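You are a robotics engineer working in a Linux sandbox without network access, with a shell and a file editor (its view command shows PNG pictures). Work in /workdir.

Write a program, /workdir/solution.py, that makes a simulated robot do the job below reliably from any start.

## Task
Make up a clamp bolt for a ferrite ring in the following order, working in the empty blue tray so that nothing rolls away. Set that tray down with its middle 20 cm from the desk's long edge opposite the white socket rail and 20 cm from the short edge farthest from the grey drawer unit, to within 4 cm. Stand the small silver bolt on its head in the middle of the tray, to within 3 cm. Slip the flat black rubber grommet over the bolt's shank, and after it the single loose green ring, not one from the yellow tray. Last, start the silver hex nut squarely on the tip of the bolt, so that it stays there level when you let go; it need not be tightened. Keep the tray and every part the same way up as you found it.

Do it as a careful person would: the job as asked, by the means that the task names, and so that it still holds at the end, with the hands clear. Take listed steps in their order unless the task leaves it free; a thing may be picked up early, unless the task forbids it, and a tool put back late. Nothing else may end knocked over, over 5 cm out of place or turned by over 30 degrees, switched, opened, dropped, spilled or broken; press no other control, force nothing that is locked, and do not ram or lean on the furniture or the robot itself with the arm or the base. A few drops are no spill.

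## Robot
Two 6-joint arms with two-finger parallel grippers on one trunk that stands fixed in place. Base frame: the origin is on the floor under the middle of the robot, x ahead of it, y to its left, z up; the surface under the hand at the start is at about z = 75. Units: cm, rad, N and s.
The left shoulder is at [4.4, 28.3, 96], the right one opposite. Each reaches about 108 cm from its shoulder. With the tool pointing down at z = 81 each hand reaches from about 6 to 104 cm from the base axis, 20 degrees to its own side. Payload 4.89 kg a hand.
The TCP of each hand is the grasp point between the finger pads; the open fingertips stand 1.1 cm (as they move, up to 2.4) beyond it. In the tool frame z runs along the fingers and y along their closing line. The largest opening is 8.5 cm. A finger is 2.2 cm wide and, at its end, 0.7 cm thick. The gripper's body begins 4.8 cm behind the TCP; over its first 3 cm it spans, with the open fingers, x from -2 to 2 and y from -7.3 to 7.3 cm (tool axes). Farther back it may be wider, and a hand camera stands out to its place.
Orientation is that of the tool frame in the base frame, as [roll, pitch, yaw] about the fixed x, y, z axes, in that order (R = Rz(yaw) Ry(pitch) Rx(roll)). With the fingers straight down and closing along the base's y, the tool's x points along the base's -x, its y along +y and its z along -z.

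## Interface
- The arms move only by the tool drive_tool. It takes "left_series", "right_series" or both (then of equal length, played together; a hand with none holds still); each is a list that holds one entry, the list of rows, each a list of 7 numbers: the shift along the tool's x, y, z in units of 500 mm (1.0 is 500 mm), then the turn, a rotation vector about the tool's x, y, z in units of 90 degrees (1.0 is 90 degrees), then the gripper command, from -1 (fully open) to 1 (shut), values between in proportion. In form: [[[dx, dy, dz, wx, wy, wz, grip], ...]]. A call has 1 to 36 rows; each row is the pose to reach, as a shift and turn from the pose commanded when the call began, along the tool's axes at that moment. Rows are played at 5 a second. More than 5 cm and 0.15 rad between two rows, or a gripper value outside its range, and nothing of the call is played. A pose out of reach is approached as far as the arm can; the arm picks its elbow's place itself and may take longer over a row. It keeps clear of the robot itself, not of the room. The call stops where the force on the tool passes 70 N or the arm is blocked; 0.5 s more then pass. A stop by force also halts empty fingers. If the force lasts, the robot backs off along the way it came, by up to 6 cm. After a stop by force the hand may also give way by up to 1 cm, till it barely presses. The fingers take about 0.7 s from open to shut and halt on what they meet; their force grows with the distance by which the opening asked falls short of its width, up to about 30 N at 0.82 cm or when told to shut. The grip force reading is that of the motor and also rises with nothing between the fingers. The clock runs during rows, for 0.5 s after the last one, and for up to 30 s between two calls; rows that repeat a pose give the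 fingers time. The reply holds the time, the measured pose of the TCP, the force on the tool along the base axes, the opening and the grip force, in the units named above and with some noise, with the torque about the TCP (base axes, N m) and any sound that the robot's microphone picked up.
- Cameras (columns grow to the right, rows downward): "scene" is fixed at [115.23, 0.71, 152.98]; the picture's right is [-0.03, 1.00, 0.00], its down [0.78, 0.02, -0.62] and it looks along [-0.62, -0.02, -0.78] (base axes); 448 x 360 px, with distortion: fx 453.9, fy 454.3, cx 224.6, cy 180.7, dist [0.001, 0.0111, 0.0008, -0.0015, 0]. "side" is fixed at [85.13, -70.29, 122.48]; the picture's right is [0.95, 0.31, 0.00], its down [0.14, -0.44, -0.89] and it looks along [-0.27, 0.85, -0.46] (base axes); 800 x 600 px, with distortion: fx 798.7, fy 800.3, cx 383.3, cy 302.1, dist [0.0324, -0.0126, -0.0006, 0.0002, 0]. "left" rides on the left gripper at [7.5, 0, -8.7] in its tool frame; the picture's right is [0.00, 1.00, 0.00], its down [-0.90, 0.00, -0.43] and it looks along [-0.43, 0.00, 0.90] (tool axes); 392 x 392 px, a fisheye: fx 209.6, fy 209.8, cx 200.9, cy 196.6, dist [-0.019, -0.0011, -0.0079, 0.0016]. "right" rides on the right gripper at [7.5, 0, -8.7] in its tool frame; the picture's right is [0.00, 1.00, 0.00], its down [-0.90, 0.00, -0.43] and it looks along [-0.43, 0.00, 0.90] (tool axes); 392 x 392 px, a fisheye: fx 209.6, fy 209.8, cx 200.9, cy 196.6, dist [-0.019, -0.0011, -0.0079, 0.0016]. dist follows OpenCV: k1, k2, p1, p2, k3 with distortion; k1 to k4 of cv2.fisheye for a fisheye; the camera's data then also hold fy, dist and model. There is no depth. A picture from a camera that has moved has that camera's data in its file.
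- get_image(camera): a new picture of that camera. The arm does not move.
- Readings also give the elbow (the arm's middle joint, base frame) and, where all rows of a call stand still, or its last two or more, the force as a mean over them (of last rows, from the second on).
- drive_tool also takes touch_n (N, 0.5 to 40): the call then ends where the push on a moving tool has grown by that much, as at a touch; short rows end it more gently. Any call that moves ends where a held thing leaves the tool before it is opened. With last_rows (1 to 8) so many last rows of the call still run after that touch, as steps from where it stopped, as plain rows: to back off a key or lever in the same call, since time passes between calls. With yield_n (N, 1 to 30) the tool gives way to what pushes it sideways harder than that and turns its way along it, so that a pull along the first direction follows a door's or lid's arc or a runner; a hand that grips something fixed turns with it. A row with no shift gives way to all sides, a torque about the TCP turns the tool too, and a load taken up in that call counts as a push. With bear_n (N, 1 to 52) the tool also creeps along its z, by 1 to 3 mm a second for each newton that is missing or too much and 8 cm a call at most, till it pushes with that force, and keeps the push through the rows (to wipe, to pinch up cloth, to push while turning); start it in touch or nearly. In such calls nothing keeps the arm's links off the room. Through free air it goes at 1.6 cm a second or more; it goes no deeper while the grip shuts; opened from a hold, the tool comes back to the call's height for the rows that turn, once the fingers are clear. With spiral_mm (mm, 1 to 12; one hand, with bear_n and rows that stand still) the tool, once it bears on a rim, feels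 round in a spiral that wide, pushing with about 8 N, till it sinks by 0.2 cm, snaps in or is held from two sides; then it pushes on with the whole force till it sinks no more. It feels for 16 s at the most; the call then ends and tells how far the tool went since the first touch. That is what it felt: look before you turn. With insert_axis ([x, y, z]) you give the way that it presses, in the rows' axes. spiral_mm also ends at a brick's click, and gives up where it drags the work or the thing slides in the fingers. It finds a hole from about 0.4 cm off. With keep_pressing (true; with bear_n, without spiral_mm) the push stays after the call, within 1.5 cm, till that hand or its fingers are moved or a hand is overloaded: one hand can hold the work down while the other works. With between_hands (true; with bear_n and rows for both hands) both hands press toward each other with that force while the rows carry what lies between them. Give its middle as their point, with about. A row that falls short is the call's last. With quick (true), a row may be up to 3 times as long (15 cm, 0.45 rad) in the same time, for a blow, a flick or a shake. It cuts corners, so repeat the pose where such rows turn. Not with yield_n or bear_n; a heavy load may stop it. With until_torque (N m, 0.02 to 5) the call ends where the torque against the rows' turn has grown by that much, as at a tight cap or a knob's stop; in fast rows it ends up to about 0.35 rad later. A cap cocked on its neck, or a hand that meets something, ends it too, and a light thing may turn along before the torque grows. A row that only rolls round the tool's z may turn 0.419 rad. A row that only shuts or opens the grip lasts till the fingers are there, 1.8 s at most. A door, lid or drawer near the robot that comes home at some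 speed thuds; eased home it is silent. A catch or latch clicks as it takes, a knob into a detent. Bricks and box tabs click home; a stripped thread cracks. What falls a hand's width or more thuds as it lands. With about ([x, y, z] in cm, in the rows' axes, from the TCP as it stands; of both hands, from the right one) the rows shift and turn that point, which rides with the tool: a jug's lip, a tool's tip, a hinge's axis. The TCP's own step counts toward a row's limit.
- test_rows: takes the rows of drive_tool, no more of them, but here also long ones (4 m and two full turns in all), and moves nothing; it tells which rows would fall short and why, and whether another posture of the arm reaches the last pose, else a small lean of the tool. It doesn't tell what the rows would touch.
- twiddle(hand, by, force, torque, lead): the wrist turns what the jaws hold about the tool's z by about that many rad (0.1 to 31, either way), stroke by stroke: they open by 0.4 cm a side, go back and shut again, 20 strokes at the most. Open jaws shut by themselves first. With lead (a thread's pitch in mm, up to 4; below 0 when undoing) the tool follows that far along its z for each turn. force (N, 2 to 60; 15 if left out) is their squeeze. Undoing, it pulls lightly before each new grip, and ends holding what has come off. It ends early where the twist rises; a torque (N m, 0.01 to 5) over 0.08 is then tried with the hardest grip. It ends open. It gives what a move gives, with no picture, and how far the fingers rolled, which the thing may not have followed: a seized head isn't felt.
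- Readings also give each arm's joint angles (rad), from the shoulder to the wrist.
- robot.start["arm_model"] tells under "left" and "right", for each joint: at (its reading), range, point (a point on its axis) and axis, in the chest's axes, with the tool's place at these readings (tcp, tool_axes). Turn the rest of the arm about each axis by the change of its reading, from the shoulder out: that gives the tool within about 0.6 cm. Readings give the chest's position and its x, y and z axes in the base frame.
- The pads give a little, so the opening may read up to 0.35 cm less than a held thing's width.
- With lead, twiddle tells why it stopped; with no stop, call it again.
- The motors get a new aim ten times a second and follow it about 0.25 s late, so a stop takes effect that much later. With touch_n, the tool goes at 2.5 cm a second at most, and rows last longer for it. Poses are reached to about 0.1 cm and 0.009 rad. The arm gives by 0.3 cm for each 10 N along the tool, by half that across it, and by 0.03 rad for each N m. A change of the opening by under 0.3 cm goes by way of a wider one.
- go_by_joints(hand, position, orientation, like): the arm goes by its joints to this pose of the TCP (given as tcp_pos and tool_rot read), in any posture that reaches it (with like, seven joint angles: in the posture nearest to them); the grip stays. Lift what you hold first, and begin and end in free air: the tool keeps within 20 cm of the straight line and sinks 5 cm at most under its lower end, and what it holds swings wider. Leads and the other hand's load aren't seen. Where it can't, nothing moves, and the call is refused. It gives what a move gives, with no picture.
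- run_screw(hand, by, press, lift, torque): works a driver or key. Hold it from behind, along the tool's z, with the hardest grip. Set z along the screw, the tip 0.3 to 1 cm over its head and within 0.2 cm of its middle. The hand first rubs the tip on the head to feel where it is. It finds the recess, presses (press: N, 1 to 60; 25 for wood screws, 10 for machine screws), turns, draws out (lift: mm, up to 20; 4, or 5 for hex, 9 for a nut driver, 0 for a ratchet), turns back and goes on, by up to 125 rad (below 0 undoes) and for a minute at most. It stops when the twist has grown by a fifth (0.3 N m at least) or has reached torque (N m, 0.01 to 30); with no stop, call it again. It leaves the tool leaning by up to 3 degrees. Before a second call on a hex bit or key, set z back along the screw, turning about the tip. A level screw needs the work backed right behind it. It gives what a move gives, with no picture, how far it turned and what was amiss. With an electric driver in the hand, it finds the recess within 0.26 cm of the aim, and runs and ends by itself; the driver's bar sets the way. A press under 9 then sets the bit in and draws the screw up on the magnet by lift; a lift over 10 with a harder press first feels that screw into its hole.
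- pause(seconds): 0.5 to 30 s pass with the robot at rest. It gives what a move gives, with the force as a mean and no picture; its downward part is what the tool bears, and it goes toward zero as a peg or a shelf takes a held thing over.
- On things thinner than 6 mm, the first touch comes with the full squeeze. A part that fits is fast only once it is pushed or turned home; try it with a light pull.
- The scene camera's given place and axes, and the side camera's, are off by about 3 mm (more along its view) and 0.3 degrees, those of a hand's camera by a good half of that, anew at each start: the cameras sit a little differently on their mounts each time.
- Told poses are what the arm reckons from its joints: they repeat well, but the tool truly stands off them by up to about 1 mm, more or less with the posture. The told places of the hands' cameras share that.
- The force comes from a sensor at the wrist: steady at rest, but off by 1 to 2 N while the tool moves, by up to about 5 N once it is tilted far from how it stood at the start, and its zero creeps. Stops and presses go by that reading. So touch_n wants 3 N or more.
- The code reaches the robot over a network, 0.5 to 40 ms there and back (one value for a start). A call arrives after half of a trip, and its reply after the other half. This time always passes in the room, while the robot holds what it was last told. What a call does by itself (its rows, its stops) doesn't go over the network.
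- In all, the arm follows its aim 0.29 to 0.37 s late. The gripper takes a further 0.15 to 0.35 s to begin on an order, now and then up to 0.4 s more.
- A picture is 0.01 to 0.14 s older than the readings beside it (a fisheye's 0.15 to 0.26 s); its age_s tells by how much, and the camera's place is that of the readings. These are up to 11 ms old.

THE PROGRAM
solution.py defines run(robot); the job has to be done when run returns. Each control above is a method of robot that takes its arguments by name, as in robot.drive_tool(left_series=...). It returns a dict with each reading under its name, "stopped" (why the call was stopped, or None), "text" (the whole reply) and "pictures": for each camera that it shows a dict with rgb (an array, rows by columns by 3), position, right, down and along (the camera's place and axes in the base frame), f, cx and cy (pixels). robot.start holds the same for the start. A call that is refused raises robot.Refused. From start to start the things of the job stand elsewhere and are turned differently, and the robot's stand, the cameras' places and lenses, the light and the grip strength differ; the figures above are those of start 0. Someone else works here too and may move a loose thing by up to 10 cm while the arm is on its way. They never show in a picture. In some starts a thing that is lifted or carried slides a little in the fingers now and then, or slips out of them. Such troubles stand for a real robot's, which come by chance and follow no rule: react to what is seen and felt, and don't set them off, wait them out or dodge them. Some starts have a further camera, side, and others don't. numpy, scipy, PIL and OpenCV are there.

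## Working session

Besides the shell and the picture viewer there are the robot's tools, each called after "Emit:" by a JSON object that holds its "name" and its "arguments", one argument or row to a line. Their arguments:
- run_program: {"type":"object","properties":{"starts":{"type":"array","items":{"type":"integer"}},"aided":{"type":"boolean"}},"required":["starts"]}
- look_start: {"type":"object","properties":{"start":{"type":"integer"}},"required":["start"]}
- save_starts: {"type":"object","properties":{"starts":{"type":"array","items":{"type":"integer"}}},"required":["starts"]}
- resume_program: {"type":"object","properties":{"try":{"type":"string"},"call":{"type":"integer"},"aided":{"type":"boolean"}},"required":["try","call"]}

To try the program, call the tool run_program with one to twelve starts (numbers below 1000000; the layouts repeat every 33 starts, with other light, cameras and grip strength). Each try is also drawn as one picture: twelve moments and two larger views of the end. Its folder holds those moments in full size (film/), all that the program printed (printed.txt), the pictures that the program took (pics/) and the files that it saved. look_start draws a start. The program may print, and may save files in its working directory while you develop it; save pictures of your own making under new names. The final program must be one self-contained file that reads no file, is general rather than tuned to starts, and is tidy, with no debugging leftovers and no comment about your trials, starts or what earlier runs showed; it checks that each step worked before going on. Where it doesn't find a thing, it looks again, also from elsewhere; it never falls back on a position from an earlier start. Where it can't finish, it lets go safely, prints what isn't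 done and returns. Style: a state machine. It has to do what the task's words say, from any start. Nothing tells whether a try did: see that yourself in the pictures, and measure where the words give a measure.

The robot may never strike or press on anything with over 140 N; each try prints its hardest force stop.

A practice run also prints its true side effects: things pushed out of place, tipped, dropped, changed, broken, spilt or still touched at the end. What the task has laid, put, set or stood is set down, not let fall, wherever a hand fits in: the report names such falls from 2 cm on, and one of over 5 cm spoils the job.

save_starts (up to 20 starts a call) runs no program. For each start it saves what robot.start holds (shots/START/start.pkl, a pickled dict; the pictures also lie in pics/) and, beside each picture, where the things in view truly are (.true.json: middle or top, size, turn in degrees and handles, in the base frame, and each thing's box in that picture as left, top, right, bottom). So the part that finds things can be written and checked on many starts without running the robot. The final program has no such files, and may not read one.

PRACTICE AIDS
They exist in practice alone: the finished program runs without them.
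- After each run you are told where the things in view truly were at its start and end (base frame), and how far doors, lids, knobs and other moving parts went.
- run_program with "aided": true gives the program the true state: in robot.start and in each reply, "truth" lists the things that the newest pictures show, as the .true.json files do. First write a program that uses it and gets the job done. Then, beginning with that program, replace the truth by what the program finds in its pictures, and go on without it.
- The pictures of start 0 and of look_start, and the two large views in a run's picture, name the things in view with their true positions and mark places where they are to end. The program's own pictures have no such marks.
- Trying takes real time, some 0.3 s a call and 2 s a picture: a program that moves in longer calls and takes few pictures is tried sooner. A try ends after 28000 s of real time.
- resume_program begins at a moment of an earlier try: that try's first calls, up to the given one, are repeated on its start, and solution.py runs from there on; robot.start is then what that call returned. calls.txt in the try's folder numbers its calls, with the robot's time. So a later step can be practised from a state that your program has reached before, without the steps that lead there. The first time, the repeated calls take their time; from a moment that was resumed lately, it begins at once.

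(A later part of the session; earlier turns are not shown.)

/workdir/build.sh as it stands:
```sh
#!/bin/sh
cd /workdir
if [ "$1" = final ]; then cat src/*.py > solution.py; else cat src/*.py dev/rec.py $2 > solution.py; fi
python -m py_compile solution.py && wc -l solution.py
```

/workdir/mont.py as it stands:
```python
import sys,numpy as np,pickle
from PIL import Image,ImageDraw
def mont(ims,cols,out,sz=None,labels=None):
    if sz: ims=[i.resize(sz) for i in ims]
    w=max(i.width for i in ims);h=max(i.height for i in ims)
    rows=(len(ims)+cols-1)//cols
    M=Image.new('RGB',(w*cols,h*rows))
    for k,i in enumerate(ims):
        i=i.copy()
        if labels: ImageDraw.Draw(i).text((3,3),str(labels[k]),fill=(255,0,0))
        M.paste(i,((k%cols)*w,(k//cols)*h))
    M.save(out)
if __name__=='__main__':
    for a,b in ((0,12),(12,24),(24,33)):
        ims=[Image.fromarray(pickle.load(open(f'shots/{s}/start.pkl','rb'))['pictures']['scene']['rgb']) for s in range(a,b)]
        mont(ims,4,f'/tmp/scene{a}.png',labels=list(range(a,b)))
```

Emit:
{"name": "run_program", "arguments": {
  "starts": [413,512,532,505,519,526],
  "aided": true
}}

```text
start 413: the program ran to its end; ended at 757 s after 288 calls; force stops 0; side effects: none; picture: runs/038_start413/film.png
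truly, at the start (base frame, cm): blue board tray middle [105.8, 30.4, 76.1], turned 41.0 degrees; desk top top [127.3, 21.2, 75.0], turned -135.0 degrees; M6 bolt middle [105.6, -9.3, 76.0], turned -50.0 degrees; blue board tray top [105.8, 30.4, 75.2], turned 41.0 degrees; rubber grommet middle [84.3, 14.9, 75.2], turned -16.0 degrees; green ferrite ring middle [89.6, 1.2, 75.5], turned -73.0 degrees; M6 nut middle [75.4, -35.1, 75.2], turned -16.0 degrees; green plug middle [90.6, -35.4, 75.3], turned -98.0 degrees; gate transformer board middle [90.9, -44.4, 76.4], turned 40.0 degrees; transformer wire middle [92.7, -39.5, 75.3]; transformer wire middle [93.0, -39.4, 75.3]; blue plug middle [90.3, -48.8, 76.0], turned -131.0 degrees; driver dust cap middle [95.3, -37.3, 75.8], turned -43.0 degrees; yellow plug middle [90.4, -48.9, 75.3], turned 48.0 degrees; pulse rate knob middle [93.5, -49.9, 76.2], turned to 0.0 degrees (shut 0.0, open 270.0); driver board middle [97.9, -35.0, 76.0], turned 47.0 degrees
truly, at the end (base frame, cm): blue board tray middle [70.8, -7.6, 76.1], turned -28.0 degrees; desk top top [127.3, 21.2, 75.0], turned -135.0 degrees; M6 bolt middle [70.7, -7.3, 76.2], turned -108.0 degrees; blue board tray top [70.8, -7.6, 75.2], turned -28.0 degrees; rubber grommet middle [70.7, -7.3, 75.9], turned -26.0 degrees; green ferrite ring middle [70.7, -7.3, 76.6], turned -163.0 degrees; M6 nut middle [70.7, -7.3, 77.5], turned -40.0 degrees
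truly, parts that move: pulse rate knob turns from 0 (shut) to 270 (open) degrees: 0 at the start, 0 to 0 on the way, 0 at the end; bench supply voltage knob turns from 0 (shut) to 270 (open) degrees: 0 at the start, 0 to 0 on the way, 0 at the end; bench supply current limit knob turns from 0 (shut) to 270 (open) degrees: 135 at the start, 135 to 135 on the way, 135 at the end; bench supply power button slides from 0 (shut) to 2 (open) mm: -0 at the start, -0 to -0 on the way, -0 at the end; kit tester function knob turns from 0 (shut) to 270 (open) degrees: 0 at the start, 0 to 0 on the way, 0 at the end; pulse width knob turns from 0 (shut) to 270 (open) degrees: 0 at the start, 0 to 0 on the way, 0 at the end
b(70.7,-7.3,76.2) g(70.7,-7.3,75.9) n(70.7,-7.3,77.5) r(70.7,-7.3,76.6) t(70.8,-7.6,76.1) calls 288 pics 59 cpu 32

start 512: the program ran to its end; ended at 940 s after 343 calls; force stops 0; side effects: none; picture: runs/038_start512/film.png
truly, at the start (base frame, cm): blue board tray middle [105.8, 30.4, 76.1], turned 41.0 degrees; desk top top [127.3, 21.2, 75.0], turned -135.0 degrees; M6 bolt middle [105.6, -9.3, 76.0], turned -50.0 degrees; blue board tray top [105.8, 30.4, 75.2], turned 41.0 degrees; rubber grommet middle [84.3, 14.9, 75.2], turned -16.0 degrees; green ferrite ring middle [89.6, 1.2, 75.5], turned -73.0 degrees; M6 nut middle [75.4, -35.1, 75.2], turned -16.0 degrees; green plug middle [90.6, -35.4, 75.3], turned -98.0 degrees; gate transformer board middle [90.9, -44.4, 76.4], turned 40.0 degrees; transformer wire middle [92.7, -39.5, 75.3]; transformer wire middle [93.0, -39.4, 75.3]; blue plug middle [90.3, -48.8, 76.0], turned -131.0 degrees; driver board middle [97.9, -35.0, 76.0], turned 47.0 degrees; red pulse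 box middle [96.6, -49.1, 76.1], turned 45.0 degrees; power bridge board middle [102.5, -40.5, 77.8], turned 45.0 degrees; 4A gate lead plug middle [102.2, -31.7, 75.3], turned -155.0 degrees
truly, at the end (base frame, cm): blue board tray middle [71.1, -7.8, 76.1], turned 30.0 degrees; desk top top [127.3, 21.2, 75.0], turned -135.0 degrees; M6 bolt middle [71.3, -7.5, 76.2], turned -60.0 degrees; blue board tray top [71.1, -7.8, 75.2], turned 30.0 degrees; rubber grommet middle [71.3, -7.5, 75.9], turned 21.0 degrees; green ferrite ring middle [71.4, -7.6, 76.6], turned 88.0 degrees; M6 nut middle [71.4, -7.7, 77.5], turned 130.0 degrees
truly, parts that move: bench supply voltage knob turns from 0 (shut) to 270 (open) degrees: 0 at the start, 0 to 0 on the way, 0 at the end; bench supply current limit knob turns from 0 (shut) to 270 (open) degrees: 135 at the start, 135 to 135 on the way, 135 at the end; bench supply power button slides from 0 (shut) to 2 (open) mm: -0 at the start, -0 to -0 on the way, -0 at the end; pulse rate knob turns from 0 (shut) to 270 (open) degrees: 0 at the start, 0 to 0 on the way, 0 at the end; pulse width knob turns from 0 (shut) to 270 (open) degrees: 0 at the start, 0 to 0 on the way, 0 at the end; kit tester function knob turns from 0 (shut) to 270 (open) degrees: 0 at the start, 0 to 0 on the way, 0 at the end
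[33] SET_TRAY: the tray is no longer where it was
SLIDE [279 755s] SLIDE nut [-0.04 -0.26  0.47] tilt 34 w 0.32
[279] START_NUT: the load slipped out of the fingers
b(71.3,-7.5,76.2) g(71.3,-7.5,75.9) n(71.4,-7.7,77.5) r(71.4,-7.6,76.6) t(71.1,-7.8,76.1) calls 343 pics 74 cpu 43

start 532: the program ran to its end; ended at 721 s after 266 calls; force stops 0; side effects: none; picture: runs/038_start532/film.png
truly, at the start (base frame, cm): blue board tray middle [109.4, 24.3, 76.1], turned -54.0 degrees; desk top top [127.3, 21.2, 75.0], turned -135.0 degrees; M6 bolt middle [94.6, -9.9, 76.0], turned -153.0 degrees; blue board tray top [109.4, 24.3, 75.2], turned -54.0 degrees; rubber grommet middle [98.8, 12.0, 75.2], turned -61.0 degrees; green ferrite ring middle [85.3, 6.4, 75.5], turned -19.0 degrees; M6 nut middle [85.3, -35.9, 75.2], turned 15.0 degrees; green plug middle [90.6, -35.4, 75.3], turned -98.0 degrees; transformer wire middle [92.7, -39.5, 75.3]; gate transformer board middle [90.9, -44.4, 76.4], turned 40.0 degrees; transformer wire middle [92.9, -39.5, 75.3]; blue plug middle [90.3, -48.8, 76.0], turned -131.0 degrees; driver board middle [97.9, -35.0, 76.0], turned 47.0 degrees
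truly, at the end (base frame, cm): blue board tray middle [70.9, -8.1, 76.1], turned -64.0 degrees; desk top top [127.3, 21.2, 75.0], turned -135.0 degrees; M6 bolt middle [70.5, -8.1, 76.2], turned -153.0 degrees; blue board tray top [70.9, -8.1, 75.2], turned -64.0 degrees; rubber grommet middle [70.5, -8.1, 75.9], turned 103.0 degrees; green ferrite ring middle [70.6, -8.0, 76.6], turned 2.0 degrees; M6 nut middle [70.5, -8.0, 77.5], turned 130.0 degrees
truly, parts that move: bench supply voltage knob turns from 0 (shut) to 270 (open) degrees: 0 at the start, 0 to 0 on the way, 0 at the end; bench supply current limit knob turns from 0 (shut) to 270 (open) degrees: 135 at the start, 135 to 135 on the way, 135 at the end; bench supply power button slides from 0 (shut) to 2 (open) mm: -0 at the start, -0 to -0 on the way, -0 at the end; pulse rate knob turns from 0 (shut) to 270 (open) degrees: 0 at the start, 0 to 0 on the way, 0 at the end; pulse width knob turns from 0 (shut) to 270 (open) degrees: 0 at the start, 0 to 0 on the way, 0 at the end
b(70.5,-8.1,76.2) g(70.5,-8.1,75.9) n(70.5,-8.0,77.5) r(70.6,-8.0,76.6) t(70.9,-8.1,76.1) calls 266 pics 48 cpu 27

start 505: the program ran to its end; ended at 692 s after 267 calls; force stops 0; side effects: none; picture: runs/038_start505/film.png
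truly, at the start (base frame, cm): blue board tray middle [84.3, 20.8, 76.1], turned 86.0 degrees; desk top top [120.2, 21.2, 75.0], turned -135.0 degrees; M6 bolt middle [94.7, 3.1, 76.0], turned -45.0 degrees; blue board tray top [84.3, 20.8, 75.2], turned 86.0 degrees; rubber grommet middle [94.9, -10.2, 75.2], turned 180.0 degrees; green ferrite ring middle [73.7, 8.6, 75.5], turned -11.0 degrees; M6 nut middle [58.8, -27.5, 75.2], turned -37.0 degrees; green plug middle [83.6, -35.4, 75.3], turned -98.0 degrees; gate transformer board middle [83.8, -44.4, 76.4], turned 40.0 degrees; transformer wire middle [85.6, -39.5, 75.3]; transformer wire middle [85.9, -39.4, 75.3]; driver dust cap middle [88.3, -37.3, 75.8], turned -43.0 degrees; blue plug middle [83.3, -48.8, 76.0], turned -131.0 degrees; driver board middle [90.9, -35.0, 76.0], turned 47.0 degrees; pulse rate knob middle [86.5, -49.9, 76.2], turned to 0.0 degrees (shut 0.0, open 270.0); pulse width knob middle [87.6, -51.0, 76.2], turned to 0.0 degrees (shut 0.0, open 270.0)
truly, at the end (base frame, cm): blue board tray middle [63.3, -6.6, 76.1], turned -4.0 degrees; desk top top [120.2, 21.2, 75.0], turned -135.0 degrees; M6 bolt middle [63.2, -6.6, 76.2], turned -74.0 degrees; blue board tray top [63.3, -6.6, 75.2], turned -4.0 degrees; rubber grommet middle [63.2, -6.6, 75.9], turned -124.0 degrees; green ferrite ring middle [63.3, -6.6, 76.6], turned -11.0 degrees; M6 nut middle [63.2, -6.6, 77.5], turned 20.0 degrees; blue plug middle [83.3, -48.8, 76.0], turned -131.0 degrees
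truly, parts that move: pulse rate knob turns from 0 (shut) to 270 (open) degrees: 0 at the start, 0 to 0 on the way, 0 at the end; pulse width knob turns from 0 (shut) to 270 (open) degrees: 0 at the start, 0 to 0 on the way, 0 at the end; bench supply voltage knob turns from 0 (shut) to 270 (open) degrees: 0 at the start, 0 to 0 on the way, 0 at the end; bench supply current limit knob turns from 0 (shut) to 270 (open) degrees: 135 at the start, 135 to 135 on the way, 135 at the end; bench supply power button slides from 0 (shut) to 2 (open) mm: -0 at the start, -0 to -0 on the way, -0 at the end; kit tester function knob turns from 0 (shut) to 270 (open) degrees: 0 at the start, 0 to 0 on the way, 0 at the end; yellow-ringed fibre plug's bayonet sleeve turns from 90 (shut) to 0 (open) degrees: 0 at the start, 0 to 0 on the way, 0 at the end
[91] ADD_GROMMET: the load slipped out of the fingers
b(63.2,-6.6,76.2) g(63.2,-6.6,75.9) n(63.2,-6.6,77.5) r(63.3,-6.6,76.6) t(63.3,-6.6,76.1) calls 267 pics 54 cpu 28

start 519: the program ran to its end; ended at 694 s after 262 calls; force stops 0; side effects: none; picture: runs/038_start519/film.png
truly, at the start (base frame, cm): blue board tray middle [95.3, 42.3, 76.1], turned -86.0 degrees; M6 bolt middle [98.8, 22.8, 76.0], turned -16.0 degrees; blue board tray top [95.3, 42.3, 75.2], turned -86.0 degrees; rubber grommet middle [86.7, 18.1, 75.2], turned -144.0 degrees; green ferrite ring middle [69.8, 20.0, 75.5], turned -30.0 degrees; M6 nut middle [78.2, -13.3, 75.2], turned -109.0 degrees; green plug middle [87.1, -31.9, 75.3], turned -98.0 degrees; transformer wire middle [89.1, -36.0, 75.3]; transformer wire middle [89.4, -35.9, 75.3]; driver dust cap middle [91.8, -33.8, 75.8], turned -43.0 degrees; brass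 spacer middle [90.6, 4.2, 75.5], turned -135.0 degrees; driver board middle [94.4, -31.5, 76.0], turned 47.0 degrees; gate transformer board middle [87.4, -40.8, 76.4], turned 40.0 degrees; 4A gate lead plug middle [98.6, -28.2, 75.3], turned -155.0 degrees; 3A gate lead plug middle [99.9, -28.8, 75.3], turned -178.0 degrees; power bridge board middle [98.9, -37.0, 77.8], turned 45.0 degrees
truly, at the end (base frame, cm): blue board tray middle [66.4, -3.2, 76.1], turned -175.0 degrees; M6 bolt middle [66.5, -3.3, 76.2], turned -18.0 degrees; blue board tray top [66.4, -3.2, 75.2], turned -175.0 degrees; rubber grommet middle [66.4, -3.3, 75.9], turned -176.0 degrees; green ferrite ring middle [66.5, -3.2, 76.6], turned -30.0 degrees; M6 nut middle [66.5, -3.3, 77.5], turned -40.0 degrees
truly, parts that move: bench supply current limit knob turns from 0 (shut) to 270 (open) degrees: 135 at the start, 135 to 135 on the way, 135 at the end; bench supply voltage knob turns from 0 (shut) to 270 (open) degrees: 0 at the start, 0 to 0 on the way, 0 at the end; bench supply power button slides from 0 (shut) to 2 (open) mm: -0 at the start, -0 to -0 on the way, -0 at the end; kit tester function knob turns from 0 (shut) to 270 (open) degrees: 0 at the start, 0 to 0 on the way, 0 at the end
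b(66.5,-3.3,76.2) g(66.4,-3.3,75.9) n(66.5,-3.3,77.5) r(66.5,-3.2,76.6) t(66.4,-3.2,76.1) calls 262 pics 56 cpu 30

start 526: the program ran to its end; ended at 607 s after 233 calls; force stops 0; side effects: none; picture: runs/038_start526/film.png
truly, at the start (base frame, cm): blue board tray middle [85.8, 26.9, 76.1], turned -139.0 degrees; desk top top [120.2, 21.2, 75.0], turned -135.0 degrees; M6 bolt middle [77.6, -21.1, 76.0], turned -28.0 degrees; blue board tray top [85.8, 26.9, 75.2], turned -139.0 degrees; rubber grommet middle [76.6, 9.0, 75.2], turned -107.0 degrees; green ferrite ring middle [88.4, -30.1, 75.5], turned 135.0 degrees; M6 nut middle [94.3, -20.7, 75.2], turned -2.0 degrees; supply lead plug middle [98.0, 3.1, 75.3], turned -135.0 degrees
truly, at the end (base frame, cm): blue board tray middle [63.1, -6.8, 76.1], turned -180.0 degrees; desk top top [120.2, 21.2, 75.0], turned -135.0 degrees; M6 bolt middle [63.2, -6.4, 76.2], turned -5.0 degrees; blue board tray top [63.1, -6.8, 75.2], turned -180.0 degrees; rubber grommet middle [63.2, -6.5, 75.9], turned -144.0 degrees; green ferrite ring middle [63.2, -6.4, 76.6], turned 162.0 degrees; M6 nut middle [63.1, -6.4, 77.5], turned -160.0 degrees; blue plug middle [83.3, -48.8, 76.0], turned -131.0 degrees
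truly, parts that move: bench supply voltage knob turns from 0 (shut) to 270 (open) degrees: 0 at the start, 0 to 0 on the way, 0 at the end; bench supply current limit knob turns from 0 (shut) to 270 (open) degrees: 135 at the start, 135 to 135 on the way, 135 at the end; bench supply power button slides from 0 (shut) to 2 (open) mm: -0 at the start, -0 to -0 on the way, -0 at the end; kit tester function knob turns from 0 (shut) to 270 (open) degrees: 0 at the start, 0 to 0 on the way, 0 at the end; yellow-ringed fibre plug's bayonet sleeve turns from 90 (shut) to 0 (open) degrees: 0 at the start, 0 to 0 on the way, 0 at the end
b(63.2,-6.4,76.2) g(63.2,-6.5,75.9) n(63.1,-6.4,77.5) r(63.2,-6.4,76.6) t(63.1,-6.8,76.1) calls 233 pics 47 cpu 27
```

```bash
cd /workdir && cat dev/ends.py; python dev/ends.py 038; tail -12 runs/038_start512/trace.txt | cut -c1-220
```

```text
import sys,glob,json; sys.path.insert(0,'/workdir')
import numpy as np
from PIL import Image
from mont import mont
ims=[];lab=[]
for d in sorted(sum((glob.glob(f'runs/{a}*') for a in sys.argv[1:]),[])):
    fs=sorted(glob.glob(d+'/pics/*.png'),key=lambda f:int(f.split('/')[-1].split('_')[0]))[-2:]
    for f in fs:
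        im=Image.open(f).convert('RGB'); a=np.float32(im)
        g=(a[...,1]>1.25*a[...,0])&(a[...,1]>1.15*a[...,2])&(a[...,1]>50); g[:150]=0; g[290:]=0; g[:,:140]=0; g[:,260:]=0
        y,x=np.nonzero(g); c=(int(np.median(x)),int(np.median(y))) if len(x) else (200,215)
        ims.append(im.crop((c[0]-30,c[1]-30,c[0]+30,c[1]+30)).resize((200,200),Image.BICUBIC)); lab.append(d[5:])
mont(ims,min(8,len(ims)),'/tmp/v.png',labels=lab)
[313 854s]   #70 mount/pick/measure nut(67.55,-9.84) m0.94
[315 863s] lower right 0.05 at [67.59 -9.8  77.67] F[-0.3, 0.8, 0.4] h1.91 t0.00
[318 872s] close True w1.0 gf24.1
[322 884s] close True w1.0 gf24.3
[326 898s] close True w1.0 gf25.0
[326 898s] pick nut right h1.91 t0.00 al0.0 turns3 -> [67.49 -9.86] b(71.3,-7.6,76.2) g(71.3,-7.5,75.9) n(67.5,-9.9,75.5,T1) r(71.4,-7.6,76.6) t(71.1,-7.8,76.1)
[332 910s] lower right 0.03 at [71.34 -7.65 79.77] F[-0.3, 0.8, 0.5] h-0.87 t-0.00
[334 914s] mount ('nut',) -> INSPECT b(71.3,-7.5,76.2) g(71.3,-7.5,75.9) n(71.4,-7.7,77.5) r(71.4,-7.6,76.6) t(71.1,-7.8,76.1)
[341 931s]   nut gain 0.9 [ 0.08 -0.12]
[341 931s]   nut gain 0.87 [ 0.08 -0.09]
[341 931s] read_stack b[ 0.05 -0.12]m0.00 g[ 0.05 -0.12]m0.00 r[ 0.14 -0.02]m0.69 n[ 0.08 -0.1 ]m0.87 par [-0.17  0.12] axis [71.32 -7.62] bias [-0.14 -0.07 -0.  ]
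[341 931s] inspect () -> DONE b(71.3,-7.5,76.2) g(71.3,-7.5,75.9) n(71.4,-7.7,77.5) r(71.4,-7.6,76.6) t(71.1,-7.8,76.1)
```

View /tmp/v.png

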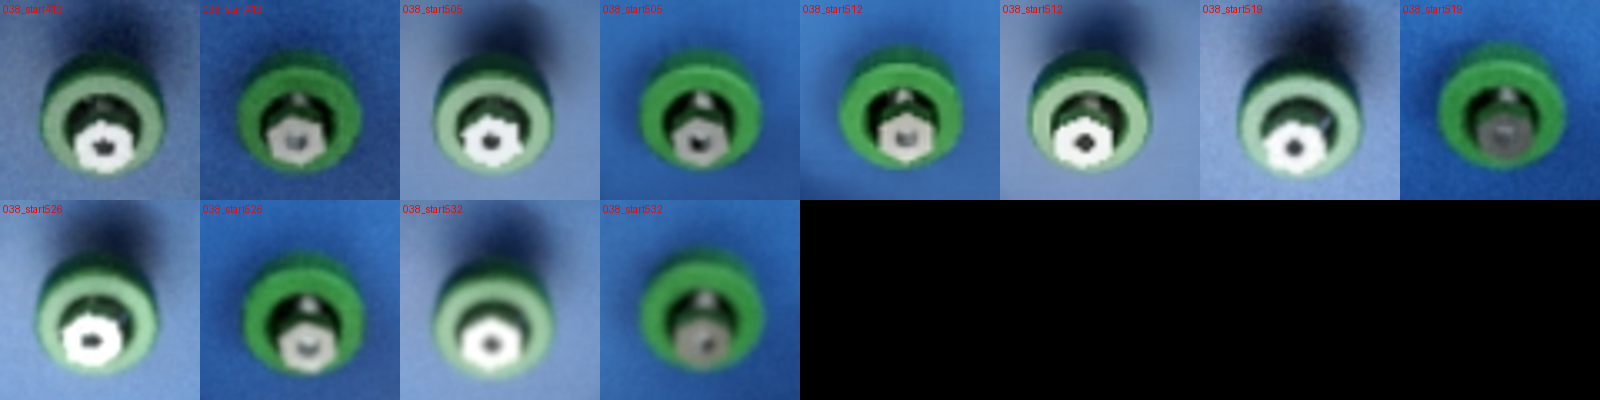

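```bash
cd /workdir && ./build.sh final && cp solution.py /tmp/solution_039.py && rm -rf /tmp/src_039 && cp -r src /tmp/src_039
```

```text
1391 solution.py
```

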